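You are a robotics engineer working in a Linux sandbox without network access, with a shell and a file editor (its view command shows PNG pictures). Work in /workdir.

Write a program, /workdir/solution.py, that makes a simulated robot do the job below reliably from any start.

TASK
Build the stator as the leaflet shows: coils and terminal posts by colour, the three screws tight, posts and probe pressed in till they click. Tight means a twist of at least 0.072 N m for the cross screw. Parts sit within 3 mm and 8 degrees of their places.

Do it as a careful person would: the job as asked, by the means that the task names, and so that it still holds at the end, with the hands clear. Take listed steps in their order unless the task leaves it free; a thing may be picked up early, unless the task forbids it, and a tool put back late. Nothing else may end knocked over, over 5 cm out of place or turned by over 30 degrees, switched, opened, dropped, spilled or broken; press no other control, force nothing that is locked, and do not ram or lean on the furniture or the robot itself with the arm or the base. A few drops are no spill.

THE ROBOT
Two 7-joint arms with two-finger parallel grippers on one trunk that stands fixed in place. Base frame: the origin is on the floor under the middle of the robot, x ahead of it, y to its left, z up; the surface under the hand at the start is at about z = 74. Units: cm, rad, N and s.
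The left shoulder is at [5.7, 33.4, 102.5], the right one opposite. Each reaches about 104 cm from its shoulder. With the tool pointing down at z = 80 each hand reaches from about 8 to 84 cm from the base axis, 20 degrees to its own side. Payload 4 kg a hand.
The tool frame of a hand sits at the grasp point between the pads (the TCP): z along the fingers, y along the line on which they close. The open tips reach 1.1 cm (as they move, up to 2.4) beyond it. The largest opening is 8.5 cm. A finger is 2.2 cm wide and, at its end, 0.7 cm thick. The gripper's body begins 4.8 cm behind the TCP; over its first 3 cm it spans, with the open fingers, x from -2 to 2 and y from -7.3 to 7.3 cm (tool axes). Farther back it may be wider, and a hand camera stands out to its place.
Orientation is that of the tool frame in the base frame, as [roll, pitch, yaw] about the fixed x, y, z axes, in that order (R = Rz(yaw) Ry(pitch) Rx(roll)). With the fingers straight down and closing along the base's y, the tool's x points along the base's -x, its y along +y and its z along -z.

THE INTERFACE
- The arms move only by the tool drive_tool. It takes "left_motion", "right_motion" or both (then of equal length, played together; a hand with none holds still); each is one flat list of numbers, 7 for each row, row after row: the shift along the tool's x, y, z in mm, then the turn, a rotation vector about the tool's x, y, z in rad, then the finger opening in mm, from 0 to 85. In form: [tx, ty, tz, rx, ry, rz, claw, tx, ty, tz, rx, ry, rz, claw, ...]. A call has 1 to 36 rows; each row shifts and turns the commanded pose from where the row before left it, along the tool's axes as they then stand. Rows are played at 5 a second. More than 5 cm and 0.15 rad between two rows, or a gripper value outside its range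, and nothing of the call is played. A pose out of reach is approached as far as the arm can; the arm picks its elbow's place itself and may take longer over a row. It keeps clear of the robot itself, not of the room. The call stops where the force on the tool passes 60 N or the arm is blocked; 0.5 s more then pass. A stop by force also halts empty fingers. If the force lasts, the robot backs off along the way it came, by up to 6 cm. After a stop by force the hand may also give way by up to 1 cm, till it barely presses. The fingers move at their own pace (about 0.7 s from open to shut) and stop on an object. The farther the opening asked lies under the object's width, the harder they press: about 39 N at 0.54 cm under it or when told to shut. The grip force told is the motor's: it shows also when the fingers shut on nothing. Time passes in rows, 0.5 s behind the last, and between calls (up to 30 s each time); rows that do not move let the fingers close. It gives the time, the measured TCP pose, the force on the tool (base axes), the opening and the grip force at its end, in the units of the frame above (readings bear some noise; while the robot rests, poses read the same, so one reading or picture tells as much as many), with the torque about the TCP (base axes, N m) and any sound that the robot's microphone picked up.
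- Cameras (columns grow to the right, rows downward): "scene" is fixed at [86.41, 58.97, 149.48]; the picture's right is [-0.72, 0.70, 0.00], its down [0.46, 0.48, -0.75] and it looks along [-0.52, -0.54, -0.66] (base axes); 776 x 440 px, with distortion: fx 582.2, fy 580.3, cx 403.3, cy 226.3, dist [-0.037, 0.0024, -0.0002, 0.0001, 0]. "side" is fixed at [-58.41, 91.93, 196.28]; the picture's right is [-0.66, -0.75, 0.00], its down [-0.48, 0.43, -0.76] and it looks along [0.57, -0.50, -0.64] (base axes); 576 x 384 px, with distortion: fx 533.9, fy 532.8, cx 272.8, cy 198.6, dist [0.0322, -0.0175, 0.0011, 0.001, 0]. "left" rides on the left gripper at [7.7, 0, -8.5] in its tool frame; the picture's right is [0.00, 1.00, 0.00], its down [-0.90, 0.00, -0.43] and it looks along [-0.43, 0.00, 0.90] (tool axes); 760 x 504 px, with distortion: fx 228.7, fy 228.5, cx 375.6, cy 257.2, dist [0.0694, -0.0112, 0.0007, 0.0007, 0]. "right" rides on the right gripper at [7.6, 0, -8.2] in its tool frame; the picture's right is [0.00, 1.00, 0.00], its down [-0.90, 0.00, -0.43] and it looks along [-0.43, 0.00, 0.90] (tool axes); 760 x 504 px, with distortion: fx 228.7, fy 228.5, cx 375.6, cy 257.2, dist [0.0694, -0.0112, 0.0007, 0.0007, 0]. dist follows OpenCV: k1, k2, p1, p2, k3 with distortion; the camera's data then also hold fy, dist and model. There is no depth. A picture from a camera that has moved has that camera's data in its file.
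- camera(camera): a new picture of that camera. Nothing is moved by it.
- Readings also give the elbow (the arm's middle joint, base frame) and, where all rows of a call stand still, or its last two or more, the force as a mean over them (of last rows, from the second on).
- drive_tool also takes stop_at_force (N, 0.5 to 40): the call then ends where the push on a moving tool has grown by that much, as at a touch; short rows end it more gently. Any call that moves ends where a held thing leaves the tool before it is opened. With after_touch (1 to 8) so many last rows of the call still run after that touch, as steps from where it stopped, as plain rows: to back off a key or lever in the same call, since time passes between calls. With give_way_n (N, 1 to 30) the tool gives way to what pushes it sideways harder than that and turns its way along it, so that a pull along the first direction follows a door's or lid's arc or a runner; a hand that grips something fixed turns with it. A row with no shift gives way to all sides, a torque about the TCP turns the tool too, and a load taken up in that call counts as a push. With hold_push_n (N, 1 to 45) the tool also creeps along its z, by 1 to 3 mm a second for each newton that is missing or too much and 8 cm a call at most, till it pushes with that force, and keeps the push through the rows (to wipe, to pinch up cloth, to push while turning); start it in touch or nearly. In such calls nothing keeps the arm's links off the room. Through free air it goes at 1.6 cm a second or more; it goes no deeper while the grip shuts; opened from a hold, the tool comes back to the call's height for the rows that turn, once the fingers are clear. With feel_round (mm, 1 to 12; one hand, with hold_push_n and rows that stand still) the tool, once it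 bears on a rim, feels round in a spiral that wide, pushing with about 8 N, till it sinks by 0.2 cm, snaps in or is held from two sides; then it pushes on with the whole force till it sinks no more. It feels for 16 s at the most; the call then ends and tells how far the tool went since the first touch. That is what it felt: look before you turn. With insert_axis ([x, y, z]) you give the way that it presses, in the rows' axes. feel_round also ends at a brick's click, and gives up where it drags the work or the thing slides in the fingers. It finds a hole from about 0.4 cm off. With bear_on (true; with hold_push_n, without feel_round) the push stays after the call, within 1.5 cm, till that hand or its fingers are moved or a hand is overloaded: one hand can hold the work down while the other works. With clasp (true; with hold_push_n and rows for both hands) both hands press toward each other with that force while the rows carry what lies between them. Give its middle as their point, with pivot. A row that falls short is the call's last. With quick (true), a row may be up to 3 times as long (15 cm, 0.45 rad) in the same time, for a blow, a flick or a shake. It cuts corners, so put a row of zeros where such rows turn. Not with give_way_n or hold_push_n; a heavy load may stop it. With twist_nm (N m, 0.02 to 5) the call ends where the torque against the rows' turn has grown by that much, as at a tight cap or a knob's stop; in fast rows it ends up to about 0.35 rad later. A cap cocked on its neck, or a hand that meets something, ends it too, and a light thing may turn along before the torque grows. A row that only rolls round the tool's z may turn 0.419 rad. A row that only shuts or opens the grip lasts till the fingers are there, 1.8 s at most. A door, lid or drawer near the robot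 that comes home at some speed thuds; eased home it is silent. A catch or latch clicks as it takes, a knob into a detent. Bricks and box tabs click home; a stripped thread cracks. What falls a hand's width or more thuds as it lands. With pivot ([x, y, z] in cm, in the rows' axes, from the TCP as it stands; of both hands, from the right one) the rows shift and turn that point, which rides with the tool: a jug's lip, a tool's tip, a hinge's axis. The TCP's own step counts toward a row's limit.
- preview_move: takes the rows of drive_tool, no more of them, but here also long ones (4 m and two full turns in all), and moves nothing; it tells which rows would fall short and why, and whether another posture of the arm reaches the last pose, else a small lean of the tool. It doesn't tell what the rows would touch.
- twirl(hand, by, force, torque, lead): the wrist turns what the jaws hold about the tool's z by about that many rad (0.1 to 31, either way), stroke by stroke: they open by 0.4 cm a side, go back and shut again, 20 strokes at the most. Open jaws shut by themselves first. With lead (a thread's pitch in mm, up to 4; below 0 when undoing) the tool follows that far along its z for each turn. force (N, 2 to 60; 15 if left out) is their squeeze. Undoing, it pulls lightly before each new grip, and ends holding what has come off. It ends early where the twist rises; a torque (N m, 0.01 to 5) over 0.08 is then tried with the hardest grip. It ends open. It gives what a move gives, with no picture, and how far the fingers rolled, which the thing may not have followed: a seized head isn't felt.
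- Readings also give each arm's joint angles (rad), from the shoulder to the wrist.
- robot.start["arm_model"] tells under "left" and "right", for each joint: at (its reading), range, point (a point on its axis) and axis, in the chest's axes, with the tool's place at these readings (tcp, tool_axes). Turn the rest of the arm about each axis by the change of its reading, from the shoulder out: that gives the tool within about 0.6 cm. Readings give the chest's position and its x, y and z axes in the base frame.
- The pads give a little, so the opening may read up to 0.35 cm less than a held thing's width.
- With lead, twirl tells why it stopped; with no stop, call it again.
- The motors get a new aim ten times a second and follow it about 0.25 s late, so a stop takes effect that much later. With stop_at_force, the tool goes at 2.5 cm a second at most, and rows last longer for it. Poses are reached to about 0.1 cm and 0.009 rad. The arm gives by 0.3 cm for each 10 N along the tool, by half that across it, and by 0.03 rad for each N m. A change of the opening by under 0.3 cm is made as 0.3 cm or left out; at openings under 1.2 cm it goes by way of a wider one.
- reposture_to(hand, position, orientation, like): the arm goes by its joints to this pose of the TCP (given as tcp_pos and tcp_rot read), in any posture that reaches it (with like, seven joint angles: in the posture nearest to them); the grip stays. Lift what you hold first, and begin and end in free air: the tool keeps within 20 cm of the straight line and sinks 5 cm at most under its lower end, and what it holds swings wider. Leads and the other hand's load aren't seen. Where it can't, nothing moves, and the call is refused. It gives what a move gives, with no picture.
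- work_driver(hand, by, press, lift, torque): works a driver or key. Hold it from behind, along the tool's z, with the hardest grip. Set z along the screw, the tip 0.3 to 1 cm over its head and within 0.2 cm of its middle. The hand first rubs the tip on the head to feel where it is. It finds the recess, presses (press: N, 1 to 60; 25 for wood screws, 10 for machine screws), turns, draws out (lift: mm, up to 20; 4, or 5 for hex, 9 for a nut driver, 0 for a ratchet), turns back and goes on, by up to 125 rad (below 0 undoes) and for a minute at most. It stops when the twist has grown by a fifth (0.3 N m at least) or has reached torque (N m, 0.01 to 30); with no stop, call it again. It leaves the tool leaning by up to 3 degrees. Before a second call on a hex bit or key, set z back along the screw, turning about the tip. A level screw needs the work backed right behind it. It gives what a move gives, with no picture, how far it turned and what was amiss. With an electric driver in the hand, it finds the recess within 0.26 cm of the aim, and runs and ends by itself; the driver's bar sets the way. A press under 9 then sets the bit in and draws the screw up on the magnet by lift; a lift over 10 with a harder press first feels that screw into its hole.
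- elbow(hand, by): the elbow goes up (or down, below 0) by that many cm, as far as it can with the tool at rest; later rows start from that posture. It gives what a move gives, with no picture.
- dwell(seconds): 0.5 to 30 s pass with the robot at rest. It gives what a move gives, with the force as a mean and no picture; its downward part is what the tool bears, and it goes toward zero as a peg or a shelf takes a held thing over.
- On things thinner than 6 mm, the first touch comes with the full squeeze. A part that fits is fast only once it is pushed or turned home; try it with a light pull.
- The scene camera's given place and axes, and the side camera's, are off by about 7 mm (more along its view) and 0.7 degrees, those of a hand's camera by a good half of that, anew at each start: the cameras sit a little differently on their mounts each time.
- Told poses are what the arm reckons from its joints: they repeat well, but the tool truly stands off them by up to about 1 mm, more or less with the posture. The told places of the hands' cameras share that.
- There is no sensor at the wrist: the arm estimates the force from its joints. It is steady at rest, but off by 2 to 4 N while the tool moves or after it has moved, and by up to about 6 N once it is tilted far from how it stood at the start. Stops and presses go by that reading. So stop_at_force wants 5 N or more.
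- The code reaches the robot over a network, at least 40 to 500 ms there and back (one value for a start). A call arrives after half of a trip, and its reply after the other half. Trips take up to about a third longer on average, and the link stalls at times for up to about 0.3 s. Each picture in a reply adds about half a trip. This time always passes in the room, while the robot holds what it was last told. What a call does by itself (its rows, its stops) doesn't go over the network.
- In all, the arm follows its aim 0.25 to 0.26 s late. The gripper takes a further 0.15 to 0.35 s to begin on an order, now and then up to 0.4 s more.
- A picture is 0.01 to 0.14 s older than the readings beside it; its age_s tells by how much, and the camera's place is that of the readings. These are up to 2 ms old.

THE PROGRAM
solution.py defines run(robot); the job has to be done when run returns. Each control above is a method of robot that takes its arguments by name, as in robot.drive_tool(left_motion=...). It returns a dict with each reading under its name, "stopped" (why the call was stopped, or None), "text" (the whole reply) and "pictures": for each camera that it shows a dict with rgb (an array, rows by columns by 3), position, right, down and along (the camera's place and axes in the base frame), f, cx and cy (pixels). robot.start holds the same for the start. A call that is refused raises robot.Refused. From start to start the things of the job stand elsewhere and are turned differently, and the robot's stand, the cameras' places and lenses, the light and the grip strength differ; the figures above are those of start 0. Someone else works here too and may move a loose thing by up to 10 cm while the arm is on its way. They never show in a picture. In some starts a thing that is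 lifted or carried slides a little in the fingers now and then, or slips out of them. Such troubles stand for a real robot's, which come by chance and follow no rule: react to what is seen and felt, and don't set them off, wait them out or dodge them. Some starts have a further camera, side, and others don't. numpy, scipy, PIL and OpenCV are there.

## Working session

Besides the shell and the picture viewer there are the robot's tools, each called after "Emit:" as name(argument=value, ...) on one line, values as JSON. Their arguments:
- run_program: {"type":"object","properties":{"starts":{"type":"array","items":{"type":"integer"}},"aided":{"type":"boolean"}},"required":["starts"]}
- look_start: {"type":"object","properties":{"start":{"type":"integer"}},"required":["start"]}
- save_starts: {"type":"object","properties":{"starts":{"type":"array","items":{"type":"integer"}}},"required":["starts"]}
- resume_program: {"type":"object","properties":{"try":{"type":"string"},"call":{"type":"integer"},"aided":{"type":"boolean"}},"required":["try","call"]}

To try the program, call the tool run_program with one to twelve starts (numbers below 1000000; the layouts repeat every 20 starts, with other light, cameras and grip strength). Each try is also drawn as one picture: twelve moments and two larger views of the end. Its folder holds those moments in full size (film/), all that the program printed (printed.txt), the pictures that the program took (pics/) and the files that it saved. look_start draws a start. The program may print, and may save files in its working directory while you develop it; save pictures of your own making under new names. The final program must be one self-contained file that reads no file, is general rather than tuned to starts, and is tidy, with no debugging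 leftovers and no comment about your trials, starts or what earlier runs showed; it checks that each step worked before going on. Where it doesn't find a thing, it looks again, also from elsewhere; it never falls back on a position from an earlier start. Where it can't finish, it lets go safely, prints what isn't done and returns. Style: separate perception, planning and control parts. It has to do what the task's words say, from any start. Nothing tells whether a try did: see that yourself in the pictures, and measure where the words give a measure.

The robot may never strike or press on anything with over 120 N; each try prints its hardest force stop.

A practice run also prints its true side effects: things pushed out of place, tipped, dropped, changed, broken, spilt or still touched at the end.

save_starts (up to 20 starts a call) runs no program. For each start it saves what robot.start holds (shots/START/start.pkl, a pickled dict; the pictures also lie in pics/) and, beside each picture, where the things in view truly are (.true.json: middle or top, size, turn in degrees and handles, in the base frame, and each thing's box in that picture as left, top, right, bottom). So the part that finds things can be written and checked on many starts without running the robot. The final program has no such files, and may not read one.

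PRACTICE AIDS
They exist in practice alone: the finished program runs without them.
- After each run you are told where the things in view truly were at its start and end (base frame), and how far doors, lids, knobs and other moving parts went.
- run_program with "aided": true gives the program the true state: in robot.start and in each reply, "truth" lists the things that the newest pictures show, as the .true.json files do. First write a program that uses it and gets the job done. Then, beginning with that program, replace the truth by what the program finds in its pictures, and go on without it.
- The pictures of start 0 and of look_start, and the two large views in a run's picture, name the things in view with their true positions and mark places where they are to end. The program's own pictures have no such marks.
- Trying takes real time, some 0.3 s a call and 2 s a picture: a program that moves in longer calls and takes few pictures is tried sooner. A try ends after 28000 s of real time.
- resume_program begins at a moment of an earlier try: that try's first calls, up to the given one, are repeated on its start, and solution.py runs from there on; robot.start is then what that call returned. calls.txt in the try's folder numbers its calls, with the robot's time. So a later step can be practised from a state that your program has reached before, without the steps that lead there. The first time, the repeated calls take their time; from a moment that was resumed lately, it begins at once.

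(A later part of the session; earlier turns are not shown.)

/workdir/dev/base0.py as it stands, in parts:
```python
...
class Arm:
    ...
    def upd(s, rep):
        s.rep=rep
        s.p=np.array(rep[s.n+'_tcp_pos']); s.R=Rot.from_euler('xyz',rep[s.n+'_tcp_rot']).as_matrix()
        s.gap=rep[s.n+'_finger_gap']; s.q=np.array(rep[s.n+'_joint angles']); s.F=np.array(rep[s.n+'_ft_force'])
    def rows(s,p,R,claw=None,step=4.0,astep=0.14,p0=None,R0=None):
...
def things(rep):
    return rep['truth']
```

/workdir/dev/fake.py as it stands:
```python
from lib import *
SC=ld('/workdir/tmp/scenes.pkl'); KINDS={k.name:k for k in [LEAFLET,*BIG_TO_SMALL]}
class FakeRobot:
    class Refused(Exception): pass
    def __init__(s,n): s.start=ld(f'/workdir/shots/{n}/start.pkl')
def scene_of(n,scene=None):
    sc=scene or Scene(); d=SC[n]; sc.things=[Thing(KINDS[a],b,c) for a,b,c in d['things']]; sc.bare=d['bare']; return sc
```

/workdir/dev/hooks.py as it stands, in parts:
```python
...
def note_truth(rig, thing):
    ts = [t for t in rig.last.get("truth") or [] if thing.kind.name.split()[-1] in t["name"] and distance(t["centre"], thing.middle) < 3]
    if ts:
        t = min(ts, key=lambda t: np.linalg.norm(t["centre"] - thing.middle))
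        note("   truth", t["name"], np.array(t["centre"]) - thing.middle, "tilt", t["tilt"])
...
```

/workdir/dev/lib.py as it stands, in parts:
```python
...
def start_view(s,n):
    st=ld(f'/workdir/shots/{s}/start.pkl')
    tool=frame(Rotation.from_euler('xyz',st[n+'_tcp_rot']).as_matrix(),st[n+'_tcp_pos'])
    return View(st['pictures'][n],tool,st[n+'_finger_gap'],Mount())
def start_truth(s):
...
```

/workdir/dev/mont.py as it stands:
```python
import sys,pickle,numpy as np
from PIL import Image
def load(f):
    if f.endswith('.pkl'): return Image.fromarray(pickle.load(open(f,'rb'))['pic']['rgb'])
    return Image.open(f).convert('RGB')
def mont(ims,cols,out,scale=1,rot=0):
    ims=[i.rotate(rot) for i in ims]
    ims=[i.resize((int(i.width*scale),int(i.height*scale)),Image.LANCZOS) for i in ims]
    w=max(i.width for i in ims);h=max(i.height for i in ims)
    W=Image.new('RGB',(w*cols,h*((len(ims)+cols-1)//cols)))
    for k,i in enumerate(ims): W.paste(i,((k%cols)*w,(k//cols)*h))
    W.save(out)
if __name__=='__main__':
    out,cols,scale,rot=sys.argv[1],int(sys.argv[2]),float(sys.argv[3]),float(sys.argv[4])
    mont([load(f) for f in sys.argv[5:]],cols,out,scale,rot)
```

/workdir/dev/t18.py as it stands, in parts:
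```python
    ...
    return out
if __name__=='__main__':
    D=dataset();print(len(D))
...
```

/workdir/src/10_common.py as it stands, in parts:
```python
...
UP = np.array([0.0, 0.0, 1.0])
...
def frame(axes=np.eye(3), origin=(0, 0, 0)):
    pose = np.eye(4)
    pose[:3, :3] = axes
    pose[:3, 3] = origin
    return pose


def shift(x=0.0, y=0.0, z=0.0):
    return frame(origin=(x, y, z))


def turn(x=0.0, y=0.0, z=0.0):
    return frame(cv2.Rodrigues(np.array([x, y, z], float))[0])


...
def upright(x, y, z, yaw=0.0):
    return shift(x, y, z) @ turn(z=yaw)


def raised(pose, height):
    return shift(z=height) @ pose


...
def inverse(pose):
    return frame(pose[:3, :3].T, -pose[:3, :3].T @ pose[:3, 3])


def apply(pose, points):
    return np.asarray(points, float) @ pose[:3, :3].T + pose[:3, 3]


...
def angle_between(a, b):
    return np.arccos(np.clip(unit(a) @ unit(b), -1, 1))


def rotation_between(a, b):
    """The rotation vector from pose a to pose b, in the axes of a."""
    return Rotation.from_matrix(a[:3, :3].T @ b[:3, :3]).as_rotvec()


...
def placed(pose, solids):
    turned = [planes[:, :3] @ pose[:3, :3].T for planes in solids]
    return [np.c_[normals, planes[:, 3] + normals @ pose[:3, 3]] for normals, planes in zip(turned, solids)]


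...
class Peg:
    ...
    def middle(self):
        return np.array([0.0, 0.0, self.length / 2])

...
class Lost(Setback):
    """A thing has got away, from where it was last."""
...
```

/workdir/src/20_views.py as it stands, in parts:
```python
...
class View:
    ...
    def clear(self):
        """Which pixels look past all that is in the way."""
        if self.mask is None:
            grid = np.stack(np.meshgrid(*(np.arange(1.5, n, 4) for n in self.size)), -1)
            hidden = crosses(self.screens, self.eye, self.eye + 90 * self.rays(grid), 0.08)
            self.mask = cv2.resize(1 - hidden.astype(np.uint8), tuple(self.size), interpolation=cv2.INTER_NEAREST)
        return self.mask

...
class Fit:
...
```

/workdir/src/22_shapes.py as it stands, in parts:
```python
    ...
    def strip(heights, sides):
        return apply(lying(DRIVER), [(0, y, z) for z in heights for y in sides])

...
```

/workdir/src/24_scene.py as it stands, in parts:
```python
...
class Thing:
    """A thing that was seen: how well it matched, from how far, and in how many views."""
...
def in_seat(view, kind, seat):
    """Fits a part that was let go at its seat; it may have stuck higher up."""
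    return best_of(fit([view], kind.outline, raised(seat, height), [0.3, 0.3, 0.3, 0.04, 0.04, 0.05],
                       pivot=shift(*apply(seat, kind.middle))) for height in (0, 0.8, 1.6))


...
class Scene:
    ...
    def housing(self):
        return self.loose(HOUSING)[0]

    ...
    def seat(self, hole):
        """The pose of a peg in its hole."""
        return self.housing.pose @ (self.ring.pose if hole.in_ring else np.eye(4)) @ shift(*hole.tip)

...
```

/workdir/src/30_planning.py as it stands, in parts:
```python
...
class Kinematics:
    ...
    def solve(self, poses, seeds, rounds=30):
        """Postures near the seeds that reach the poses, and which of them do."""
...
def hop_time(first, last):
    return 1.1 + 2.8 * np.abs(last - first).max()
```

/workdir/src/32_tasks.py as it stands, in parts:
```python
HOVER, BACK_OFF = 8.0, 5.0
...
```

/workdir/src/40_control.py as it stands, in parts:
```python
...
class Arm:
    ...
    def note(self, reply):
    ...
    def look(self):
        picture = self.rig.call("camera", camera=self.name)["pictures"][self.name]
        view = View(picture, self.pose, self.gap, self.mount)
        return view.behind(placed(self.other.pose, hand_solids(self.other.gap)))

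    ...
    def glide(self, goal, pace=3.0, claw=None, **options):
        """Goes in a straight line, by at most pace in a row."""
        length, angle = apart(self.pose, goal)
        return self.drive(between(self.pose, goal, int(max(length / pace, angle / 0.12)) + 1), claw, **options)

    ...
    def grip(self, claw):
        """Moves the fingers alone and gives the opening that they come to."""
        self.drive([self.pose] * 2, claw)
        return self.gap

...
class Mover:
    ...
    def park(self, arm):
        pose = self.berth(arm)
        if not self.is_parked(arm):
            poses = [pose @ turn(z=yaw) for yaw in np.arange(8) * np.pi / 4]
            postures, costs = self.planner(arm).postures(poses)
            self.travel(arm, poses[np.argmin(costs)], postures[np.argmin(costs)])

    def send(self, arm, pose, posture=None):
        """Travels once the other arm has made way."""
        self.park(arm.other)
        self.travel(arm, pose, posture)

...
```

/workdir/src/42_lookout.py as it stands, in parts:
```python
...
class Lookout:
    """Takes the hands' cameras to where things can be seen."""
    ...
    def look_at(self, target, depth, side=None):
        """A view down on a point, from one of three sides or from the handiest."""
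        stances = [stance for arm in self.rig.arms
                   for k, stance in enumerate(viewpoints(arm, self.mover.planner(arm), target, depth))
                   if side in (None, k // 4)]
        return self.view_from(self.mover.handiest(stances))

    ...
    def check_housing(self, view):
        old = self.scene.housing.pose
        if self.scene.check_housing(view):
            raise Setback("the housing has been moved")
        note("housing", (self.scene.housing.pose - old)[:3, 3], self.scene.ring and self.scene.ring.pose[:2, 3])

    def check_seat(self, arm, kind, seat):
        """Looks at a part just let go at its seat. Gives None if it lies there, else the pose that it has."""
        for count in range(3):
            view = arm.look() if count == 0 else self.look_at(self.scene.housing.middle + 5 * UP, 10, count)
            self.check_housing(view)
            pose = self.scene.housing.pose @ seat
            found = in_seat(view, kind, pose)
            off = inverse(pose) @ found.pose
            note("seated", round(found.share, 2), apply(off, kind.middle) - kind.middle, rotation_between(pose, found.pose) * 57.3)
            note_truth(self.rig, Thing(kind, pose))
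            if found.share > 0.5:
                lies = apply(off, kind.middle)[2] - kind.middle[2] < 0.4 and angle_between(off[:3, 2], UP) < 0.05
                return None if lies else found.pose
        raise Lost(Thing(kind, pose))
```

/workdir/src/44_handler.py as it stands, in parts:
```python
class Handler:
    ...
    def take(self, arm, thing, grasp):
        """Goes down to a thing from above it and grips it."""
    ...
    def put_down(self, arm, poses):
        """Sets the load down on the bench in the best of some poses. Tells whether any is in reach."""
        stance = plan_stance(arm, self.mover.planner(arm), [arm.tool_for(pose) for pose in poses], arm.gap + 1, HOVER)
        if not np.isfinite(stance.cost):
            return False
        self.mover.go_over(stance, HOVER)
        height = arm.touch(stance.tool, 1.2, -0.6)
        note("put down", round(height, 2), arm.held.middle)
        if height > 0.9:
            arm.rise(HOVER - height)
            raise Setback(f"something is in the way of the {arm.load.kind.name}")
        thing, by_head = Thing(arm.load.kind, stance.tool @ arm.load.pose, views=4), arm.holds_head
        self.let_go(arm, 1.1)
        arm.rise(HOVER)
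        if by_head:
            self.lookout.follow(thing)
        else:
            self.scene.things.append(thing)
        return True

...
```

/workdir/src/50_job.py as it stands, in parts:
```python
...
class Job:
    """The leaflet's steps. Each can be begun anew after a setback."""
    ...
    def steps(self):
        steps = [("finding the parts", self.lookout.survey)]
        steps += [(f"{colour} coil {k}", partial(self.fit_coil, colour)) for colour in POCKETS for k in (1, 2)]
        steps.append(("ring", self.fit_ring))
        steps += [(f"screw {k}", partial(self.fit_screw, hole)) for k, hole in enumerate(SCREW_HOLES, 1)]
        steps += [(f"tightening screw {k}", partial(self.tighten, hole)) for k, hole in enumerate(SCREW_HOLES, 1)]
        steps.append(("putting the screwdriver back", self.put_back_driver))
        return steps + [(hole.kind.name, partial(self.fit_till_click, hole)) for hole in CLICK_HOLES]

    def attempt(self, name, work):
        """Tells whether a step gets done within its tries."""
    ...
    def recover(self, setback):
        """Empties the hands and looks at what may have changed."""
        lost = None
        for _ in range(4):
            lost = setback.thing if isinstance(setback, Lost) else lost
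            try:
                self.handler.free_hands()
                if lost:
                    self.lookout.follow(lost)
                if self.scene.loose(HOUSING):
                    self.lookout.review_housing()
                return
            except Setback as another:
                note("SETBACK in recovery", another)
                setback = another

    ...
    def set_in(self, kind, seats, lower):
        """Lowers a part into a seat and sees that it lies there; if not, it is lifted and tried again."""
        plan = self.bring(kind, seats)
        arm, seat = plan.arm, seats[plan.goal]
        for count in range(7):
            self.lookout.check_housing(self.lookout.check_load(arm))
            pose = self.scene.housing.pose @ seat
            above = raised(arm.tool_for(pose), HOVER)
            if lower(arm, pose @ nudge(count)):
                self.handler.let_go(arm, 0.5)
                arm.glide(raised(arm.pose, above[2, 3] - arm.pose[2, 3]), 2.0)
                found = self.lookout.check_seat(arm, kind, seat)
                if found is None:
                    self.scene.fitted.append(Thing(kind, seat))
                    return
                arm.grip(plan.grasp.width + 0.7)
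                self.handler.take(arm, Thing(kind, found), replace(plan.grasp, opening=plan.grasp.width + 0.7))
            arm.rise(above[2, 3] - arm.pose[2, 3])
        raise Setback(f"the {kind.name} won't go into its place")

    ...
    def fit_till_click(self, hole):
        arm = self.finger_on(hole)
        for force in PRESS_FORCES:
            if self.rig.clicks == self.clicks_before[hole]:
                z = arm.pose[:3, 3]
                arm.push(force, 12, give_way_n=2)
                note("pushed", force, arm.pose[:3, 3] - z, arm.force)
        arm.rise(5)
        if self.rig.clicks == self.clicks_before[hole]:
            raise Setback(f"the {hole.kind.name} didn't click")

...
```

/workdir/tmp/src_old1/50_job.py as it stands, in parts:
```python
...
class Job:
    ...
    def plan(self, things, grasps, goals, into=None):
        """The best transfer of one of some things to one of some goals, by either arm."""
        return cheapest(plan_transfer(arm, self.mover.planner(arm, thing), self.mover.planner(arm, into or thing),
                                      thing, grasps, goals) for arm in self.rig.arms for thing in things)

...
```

```bash
cd /workdir; python - <<'E'
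p='src/42_lookout.py'; s=open(p).read()
old=s[s.index("    def check_seat(self"):]
new='''    def check_seat(self, arm, kind, seat):
        """Looks at a part just let go at its seat. Gives None if it lies there, else the pose that it has."""
        for side in (None, 0, 1, 2):
            try:
                view = arm.look() if side is None else self.look_at(self.scene.housing.middle + 5 * UP, 10, side)
            except Setback:
                continue
            self.scene.check_housing(view.behind(placed(self.scene.housing.pose @ seat, kind.solids)))
            pose = self.scene.housing.pose @ seat
            found = in_seat(view, kind, pose)
            off = inverse(pose) @ found.pose
            note("seated", round(found.share, 2), apply(off, kind.middle) - kind.middle, rotation_between(pose, found.pose) * 57.3)
            note_truth(self.rig, Thing(kind, pose))
            if found.share > 0.5:
                lies = apply(off, kind.middle)[2] - kind.middle[2] < 0.4 and angle_between(off[:3, 2], UP) < 0.05
                return None if lies else found.pose
        raise Lost(Thing(kind, self.scene.housing.pose @ seat))
'''
s=s.replace(old,new); open(p,'w').write(s)
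p='src/50_job.py'; s=open(p).read()
s=s.replace('''                arm.grip(plan.grasp.width + 0.7)
                self.handler.take(arm, Thing(kind, found), replace(plan.grasp, opening=plan.grasp.width + 0.7))
''','''                grasp = replace(plan.grasp, opening=plan.grasp.width + 0.8)
                arm.grip(grasp.opening)
                self.mover.send(arm, raised(found @ grasp.tool, HOVER))
                self.handler.take(arm, Thing(kind, found), grasp)
''')
open(p,'w').write(s)
E
cat > dev/dry.py <<'E'
"""Kinematic dry run of the whole job on surveyed layouts (no pictures, no physics): dry.py layouts..."""
from fake import *
import lib
LOG=[]
def _note(*a):
    if a[0] in ('pick','SETBACK','put down','aim','SETBACK in recovery'): LOG.append(a)
lib.note=_note; lib.note_truth=lambda *a:None
class Kin(FakeRobot):
    def __init__(s,n):
        super().__init__(n); s.t=0
    def bind(s,rig): s.rig=rig; s.state={a.name:[a.pose.copy(),a.joints.copy(),a.gap] for a in rig.arms}
    def reply(s,**k):
        r=dict(stopped=None,text='',**k)
        for n,(p,q,g) in s.state.items():
            with warnings.catch_warnings():
                warnings.simplefilter('ignore'); e=Rotation.from_matrix(p[:3,:3]).as_euler('xyz')
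            r.update({n+'_tcp_pos':p[:3,3],n+'_tcp_rot':e,n+'_joint angles':q,n+'_ft_force':[0,0,0],n+'_finger_gap':g})
        return r
    def drive_tool(s,left_motion=None,right_motion=None,**o):
        n='left' if left_motion else 'right'; st=s.state[n]; arm=getattr(s.rig,n)
        for row in np.reshape(left_motion or right_motion,(-1,7)):
            assert np.linalg.norm(row[:3])<=50 and np.linalg.norm(row[3:6])<=.15
            st[0]=st[0]@shift(*row[:3]/10)@turn(*row[3:6]); q,ok=arm.kinematics.solve(st[0],st[1],8); st[1]=q[0]; s.t+=.2
            if not ok[0]: LOG.append(('SHORT',n,st[0][:3,3].round()))
        if not arm.load: st[2]=row[6]/10
        s.t+=.7
        if 'give_way_n' in o: s.rig.clicks+=1
        return s.reply()
    def reposture_to(s,hand,position,orientation,like):
        st=s.state[hand]; s.t+=hop_time(st[1],np.array(like)); st[0]=frame(Rotation.from_euler('xyz',orientation).as_matrix(),position); st[1]=np.array(like); return s.reply()
    def work_driver(s,**k): s.t+=80; r=s.reply(turned=20); r['stopped']='twist'; return r
def close_on(self,w): self.claw=max(w-.8,0); self.gap=self.rig.robot.state[self.name][2]=w; return True
def touch(self,tool,first,last): self.glide(tool,1.0); self.rig.robot.t+=4; return 0.0
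Arm.close_on=close_on; Arm.touch=touch
class V:
    def behind(s,x): return s
Arm.look=lambda s:V()
Lookout.confirm=lambda s,v,t:True; Lookout.check_load=lambda s,a:None; Lookout.check_housing=lambda s,v:None; Lookout.check_seat=lambda s,*a:None; Lookout.review_housing=lambda s:None
def follow(s,t): s.scene.things.append(Thing(t.kind,upright(*t.middle[:2],74,1.0)@t.kind.rest))
Lookout.follow=follow; Lookout.search=lambda *a:None
lib.bit_in_view=lambda v,p:Fit(p,1,None)
def dry(n,change=None):
    LOG.clear(); t=time.time(); r=Kin(n); job=Job(r); r.bind(job.rig); scene_of(n,job.scene)
    if change: change(job.scene)
    for a in job.rig.arms: a.grip(2.0); job.mover.park(a)
    steps=job.steps()[1:]; lib.TRIES=2
    while steps and job.attempt(*steps[0]): steps.pop(0)
    out=[]
    for a in LOG:
        if a[0]=='pick': out.append(a[1].replace(' coil','C').replace(' post','P').replace('screwdriver','DRV')[-4:].strip()+a[2][0].upper())
        elif a[0]=='put down': out.append('(down)')
        elif a[0]=='aim': out.append(f'<{a[3]:.0f}>')
        else: out.append(str(a))
    print(n,f'sim {r.t:.0f} cpu {time.time()-t:.0f}','LEFT '+steps[0][0] if steps else 'ok',' '.join(out)[:700],flush=True)
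if __name__=='__main__':
    for n in sys.argv[1:]: dry(int(n))
E
cd dev; (OMP_NUM_THREADS=1 timeout 560 python dry.py 0 2 4 6 8 10 12 14 16 18 > ../tmp/dryA.txt 2>&1 & OMP_NUM_THREADS=1 timeout 560 python dry.py 1 3 5 7 9 11 13 15 17 19 > ../tmp/dryB.txt 2>&1; wait); cat ../tmp/dryA.txt ../tmp/dryB.txt
```

```text
blue post: the blue post couldn't be picked up
blue post: the blue post couldn't be picked up
0 sim 1309 cpu 43 LEFT blue post redCL redCL lowCL lowCL lueCL lueCL ringL crewL crewR crewR DRVR <0> <0> <0> (down) luePR (down) luePR (down) luePR (down) luePR (down) luePR (down) luePR (down) luePR (down) luePR (down) ('SETBACK', 'blue post', Setback("the blue post couldn't be picked up")) luePR (down) luePR (down) luePR (down) luePR (down) luePR (down) luePR (down) luePR (down) luePR (down) ('SETBACK', 'blue post', Setback("the blue post couldn't be picked up"))
screw 3: the right arm finds no way
screw 3: the right arm finds no way
2 sim 439 cpu 26 LEFT screw 3 redCL redCL lowCL lowCL lueCL lueCL ringL crewR crewL crewR ('SETBACK', 'screw 3', Setback('the right arm finds no way')) ('SETBACK in recovery', Setback('the right arm finds no way')) ('SETBACK in recovery', Setback('the right arm finds no way')) (down) crewR ('SETBACK', 'screw 3', Setback('the right arm finds no way')) ('SETBACK in recovery', Setback('the right arm finds no way')) ('SETBACK in recovery', Setback('the right arm finds no way')) (down)
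blue post: the blue post couldn't be picked up
blue post: the blue post couldn't be picked up
4 sim 1343 cpu 38 LEFT blue post redCL redCL lowCL lowCL lueCL lueCR ringR crewR crewR crewL DRVL <0> <0> <0> (down) luePL (down) luePL (down) luePL (down) luePL (down) luePL (down) luePL (down) luePL (down) luePL (down) ('SETBACK', 'blue post', Setback("the blue post couldn't be picked up")) luePL (down) luePL (down) luePL (down) luePL (down) luePL (down) luePL (down) luePL (down) luePL (down) ('SETBACK', 'blue post', Setback("the blue post couldn't be picked up"))
blue post: the blue post couldn't be picked up
blue post: the blue post couldn't be picked up
6 sim 1351 cpu 49 LEFT blue post redCL redCL lowCL lowCL lueCL lueCL ringL crewR crewR (down) crewR ('SHORT', 'left', array([74., 11., 89.])) crewR ('SHORT', 'right', array([63., 10., 89.])) ('SHORT', 'right', array([63., 10., 89.])) ('SHORT', 'right', array([63., 10., 89.])) DRVR <6> <6> ('SHORT', 'left', array([ 72.,  11., 103.])) <0> (down) luePR (down) luePR (down) luePR (down) luePR (down) luePR (down) luePR (down) luePR (down) luePR (down) ('SETBACK', 'blue post', Setback("the blue post couldn't be picked up")) luePR (down) luePR (down) luePR (down) luePR (down) luePR (down) luePR (down) luePR (down) luePR (down) ('SETBACK', 'blue post', Setback("the blue post couldn't be picked up"))
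blue post: the blue post couldn't be picked up
blue post: the blue post couldn't be picked up
8 sim 1365 cpu 49 LEFT blue post redCR redCL lowCL lowCL lueCR lueCL ringL crewR crewR crewR DRVL <0> <0> <0> (down) luePR (down) luePR (down) luePR (down) luePR (down) luePR (down) luePR (down) luePR (down) luePR (down) ('SETBACK', 'blue post', Setback("the blue post couldn't be picked up")) luePR (down) luePR (down) luePR (down) luePR (down) luePR (down) luePR (down) luePR (down) luePR (down) ('SETBACK', 'blue post', Setback("the blue post couldn't be picked up"))
blue post: the blue post couldn't be picked up
blue post: the blue post couldn't be picked up
10 sim 1329 cpu 44 LEFT blue post redCL redCL lowCL lowCL lueCL lueCR ringR crewR crewR crewR DRVR <0> <2> <0> (down) luePR (down) luePR (down) luePR (down) luePR (down) luePR (down) luePR (down) luePR (down) luePR (down) ('SETBACK', 'blue post', Setback("the blue post couldn't be picked up")) luePR (down) luePR (down) luePR (down) luePR (down) luePR (down) luePR (down) luePR (down) luePR (down) ('SETBACK', 'blue post', Setback("the blue post couldn't be picked up"))
blue post: the blue post couldn't be picked up
blue post: the blue post couldn't be picked up
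12 sim 1350 cpu 49 LEFT blue post redCL redCL lowCL lowCL lueCL lueCL ringL crewR crewL crewR DRVR <0> <0> <0> (down) luePR (down) luePR (down) luePR (down) luePR (down) luePR (down) luePR (down) luePR (down) luePR (down) ('SETBACK', 'blue post', Setback("the blue post couldn't be picked up")) luePR (down) luePR (down) luePR (down) luePR (down) luePR (down) luePR (down) luePR (down) luePR (down) ('SETBACK', 'blue post', Setback("the blue post couldn't be picked up"))
blue post: no hand can get at the blue post
blue post: no hand can get at the blue post
14 sim 1055 cpu 28 LEFT blue post redCL redCL lowCL lowCL lueCL lueCL ringL crewL crewL crewR DRVL (down) DRVL <0> <0> <0> (down) DRVR ('SHORT', 'right', array([41., 15., 78.])) ('SHORT', 'right', array([41., 15., 77.])) (down) ('SETBACK', 'blue post', Setback('no hand can get at the blue post')) ('SETBACK', 'blue post', Setback('no hand can get at the blue post'))
blue post: the blue post couldn't be picked up
blue post: the blue post couldn't be picked up
16 sim 1455 cpu 54 LEFT blue post redCL redCR lowCR lowCL (down) lowCR lueCR lueCL ringL crewL crewR crewR DRVR (down) DRVL <6> ('SHORT', 'right', array([ 71.,  -7., 103.])) <8> <0> (down) DRVR (down) luePR (down) luePR (down) luePR (down) luePR (down) luePR (down) luePR (down) luePR (down) luePR (down) ('SETBACK', 'blue post', Setback("the blue post couldn't be picked up")) luePR (down) luePR (down) luePR (down) luePR (down) luePR (down) luePR (down) luePR (down) luePR (down) ('SETBACK', 'blue post', Setback("the blue post couldn't be picked up"))
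blue post: the blue post couldn't be picked up
blue post: the blue post couldn't be picked up
18 sim 1409 cpu 47 LEFT blue post redCR redCL lowCL lowCL lueCL lueCL ringL crewR crewR crewR DRVR (down) DRVL <0> <0> <0> (down) DRVR (down) luePR (down) luePR (down) luePR (down) luePR (down) luePR (down) luePR (down) luePR (down) luePR (down) ('SETBACK', 'blue post', Setback("the blue post couldn't be picked up")) luePR (down) luePR (down) luePR (down) luePR (down) luePR (down) luePR (down) luePR (down) luePR (down) ('SETBACK', 'blue post', Setback("the blue post couldn't be picked up"))
blue post: the blue post couldn't be picked up
blue post: the blue post couldn't be picked up
1 sim 1333 cpu 46 LEFT blue post redCL redCL lowCL lowCL lueCL lueCL ringL crewR crewR crewR DRVR <0> <0> <0> (down) luePR (down) luePR (down) luePR (down) luePR (down) luePR (down) luePR (down) luePR (down) luePR (down) ('SETBACK', 'blue post', Setback("the blue post couldn't be picked up")) luePR (down) luePR (down) luePR (down) luePR (down) luePR (down) luePR (down) luePR (down) luePR (down) ('SETBACK', 'blue post', Setback("the blue post couldn't be picked up"))
blue post: the blue post couldn't be picked up
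blue post: the blue post couldn't be picked up
3 sim 1332 cpu 46 LEFT blue post redCR redCL lowCL lowCL lueCL lueCL ringL crewR crewR crewR DRVR <0> <0> <0> (down) luePR (down) luePR (down) luePR (down) luePR (down) luePR (down) luePR (down) luePR (down) luePR (down) ('SETBACK', 'blue post', Setback("the blue post couldn't be picked up")) luePR (down) luePR (down) luePR (down) luePR (down) luePR (down) luePR (down) luePR (down) luePR (down) ('SETBACK', 'blue post', Setback("the blue post couldn't be picked up"))
blue post: the blue post couldn't be picked up
blue post: the blue post couldn't be picked up
5 sim 1379 cpu 50 LEFT blue post redCL redCL lowCL lowCL lueCL lueCL ringL crewR crewL crewR (down) crewR DRVR <0> <0> <0> (down) luePR (down) luePR (down) luePR (down) luePR (down) luePR (down) luePR (down) luePR (down) luePR (down) ('SETBACK', 'blue post', Setback("the blue post couldn't be picked up")) luePR (down) luePR (down) luePR (down) luePR (down) luePR (down) luePR (down) luePR (down) luePR (down) ('SETBACK', 'blue post', Setback("the blue post couldn't be picked up"))
blue post: the blue post couldn't be picked up
blue post: the blue post couldn't be picked up
7 sim 1312 cpu 48 LEFT blue post redCR redCL lowCL lowCL lueCL lueCL ringL crewR crewL crewL DRVR <0> <0> <0> (down) luePR (down) luePR (down) luePR (down) luePR (down) luePR (down) luePR (down) luePR (down) luePR (down) ('SETBACK', 'blue post', Setback("the blue post couldn't be picked up")) luePR (down) luePR (down) luePR (down) luePR (down) luePR (down) luePR (down) luePR (down) luePR (down) ('SETBACK', 'blue post', Setback("the blue post couldn't be picked up"))
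screw 3: the right arm finds no way
screw 3: no screw is to be seen
9 sim 375 cpu 33 LEFT screw 3 redCL redCL lowCL lowCL lueCL lueCL ringL crewR crewR crewR (down) crewR ('SETBACK', 'screw 3', Setback('the right arm finds no way')) ('SETBACK in recovery', Setback('the right arm finds no way')) ('SETBACK in recovery', Setback('the right arm finds no way')) ('SETBACK in recovery', Setback('the right arm finds no way')) ('SETBACK in recovery', Setback('the right arm finds no way')) ('SETBACK', 'screw 3', Missing('no screw is to be seen')) ('SETBACK in recovery', Setback('the right arm finds no way')) ('SETBACK in recovery', Setback('the right arm finds no way')) ('SETBACK in recovery', Setback('the right arm finds no way')) ('SETBACK in recovery', Setback('the right arm finds no way'))
blue post: the blue post couldn't be picked up
blue post: the blue post couldn't be picked up
11 sim 1341 cpu 46 LEFT blue post redCL redCL lowCL lowCL lueCL lueCR ringR crewR crewR crewR DRVR <0> <0> <0> (down) luePR (down) luePR (down) luePR (down) luePR (down) luePR (down) luePR (down) luePR (down) luePR (down) ('SETBACK', 'blue post', Setback("the blue post couldn't be picked up")) luePR (down) luePR (down) luePR (down) luePR (down) luePR (down) luePR (down) luePR (down) luePR (down) ('SETBACK', 'blue post', Setback("the blue post couldn't be picked up"))
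blue post: the blue post couldn't be picked up
blue post: the blue post couldn't be picked up
13 sim 1334 cpu 44 LEFT blue post redCL redCL lowCL lowCL lueCL lueCR ringR crewR crewL crewL DRVL <0> <0> <0> (down) luePR (down) luePR (down) luePR (down) luePR (down) luePR (down) luePR (down) luePR (down) luePR (down) ('SETBACK', 'blue post', Setback("the blue post couldn't be picked up")) luePR (down) luePR (down) luePR (down) luePR (down) luePR (down) luePR (down) luePR (down) luePR (down) ('SETBACK', 'blue post', Setback("the blue post couldn't be picked up"))
blue post: the blue post couldn't be picked up
blue post: the blue post couldn't be picked up
15 sim 1330 cpu 48 LEFT blue post redCR redCL lowCL lowCL lueCL lueCL ringL crewL crewR crewR DRVR <0> <0> <0> (down) luePR (down) luePR (down) luePR (down) luePR (down) luePR (down) luePR (down) luePR (down) luePR (down) ('SETBACK', 'blue post', Setback("the blue post couldn't be picked up")) luePR (down) luePR (down) luePR (down) luePR (down) luePR (down) luePR (down) luePR (down) luePR (down) ('SETBACK', 'blue post', Setback("the blue post couldn't be picked up"))
screw 2: the right arm finds no way
screw 3: the right arm finds no way
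red post: the red post couldn't be picked up
red post: the red post couldn't be picked up
17 sim 1481 cpu 59 LEFT red post redCL redCL lowCL lowCL lueCL lueCL ringL crewR crewR ('SETBACK', 'screw 2', Setback('the right arm finds no way')) (down) crewL crewR ('SETBACK', 'screw 3', Setback('the right arm finds no way')) (down) crewL DRVR <0> <0> <0> (down) luePR redPR (down) redPR (down) redPR (down) redPR (down) redPR (down) redPR (down) redPR (down) redPR (down) ('SETBACK', 'red post', Setback("the red post couldn't be picked up")) redPR (down) redPR (down) redPR (down) redPR (down) redPR (down) redPR (down) redPR (down) redPR (down) ('SETBACK', 'red post', Setback("the red post couldn't be picked up"))
screw 2: the right arm finds no way
blue post: the blue post couldn't be picked up
blue post: the blue post couldn't be picked up
19 sim 1416 cpu 52 LEFT blue post redCR redCL lowCL lowCL lueCL lueCL ringL crewR crewR ('SETBACK', 'screw 2', Setback('the right arm finds no way')) ('SETBACK in recovery', Setback('the right arm finds no way')) (down) crewR crewL DRVR <2> <0> <0> (down) luePR (down) luePR (down) luePR (down) luePR (down) luePR (down) luePR (down) luePR (down) luePR (down) ('SETBACK', 'blue post', Setback("the blue post couldn't be picked up")) luePR (down) luePR (down) luePR (down) luePR (down) luePR (down) luePR (down) luePR (down) luePR (down) ('SETBACK', 'blue post', Setback("the blue post couldn't be picked up"))
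```

```bash
cd /workdir; ls; ls src dev dev/exp runs | head -150; wc -l src/*
```

```text
dev
pics
runs
shots
solution.py
src
start0
tmp
dev:
base0.py
build.py
cam0.py
dry.py
exp
fake.py
hooks.py
lib.py
meas.py
meas2.py
mont.py
summ.py
t1.py
t10.py
t11.py
t12.py
t13.py
t14.py
t15.py
t16.py
t17.py
t18.py
t19.py
t2.py
t20.py
t3.py
t4.py
t5.py
t6.py
t7.py
t8.py
t9.py

dev/exp:
base.py
e1.py
e10.py
e11.py
e12.py
e2.py
e3.py
e4.py
e5.py
e6.py
e7.py
e8.py
e9.py

runs:
004_start0
005_start0
006_start0
007_start0
008_start0
009_start0
010_start0
011_start0
012_start0
013_start0
014_start0
015_start0
016_start0
017_start0
018_start0
019_start0
020_start0
020_start1
020_start2
020_start3
020_start4
020_start5
021_start10
021_start11
021_start12
021_start13
021_start15
021_start16
021_start17
021_start18
021_start19
021_start6
021_start8
021_start9
022_start0
022_start16
022_start3
023_start1
023_start14
023_start16
023_start19
023_start2
023_start3
023_start4
023_start5
023_start6
023_start7
024_start0
024_start1
024_start7
025_start0
026_start0
027_start0
028_start0
029_start0
030_start0
031_start0
032_start0
033_start0
034_start0

src:
10_common.py
20_views.py
22_shapes.py
24_scene.py
30_planning.py
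32_tasks.py
40_control.py
42_lookout.py
44_handler.py
50_job.py
   254 src/10_common.py
   351 src/20_views.py
   233 src/22_shapes.py
   397 src/24_scene.py
   246 src/30_planning.py
   220 src/32_tasks.py
   212 src/40_control.py
   124 src/42_lookout.py
   197 src/44_handler.py
   308 src/50_job.py
  2542 total
```

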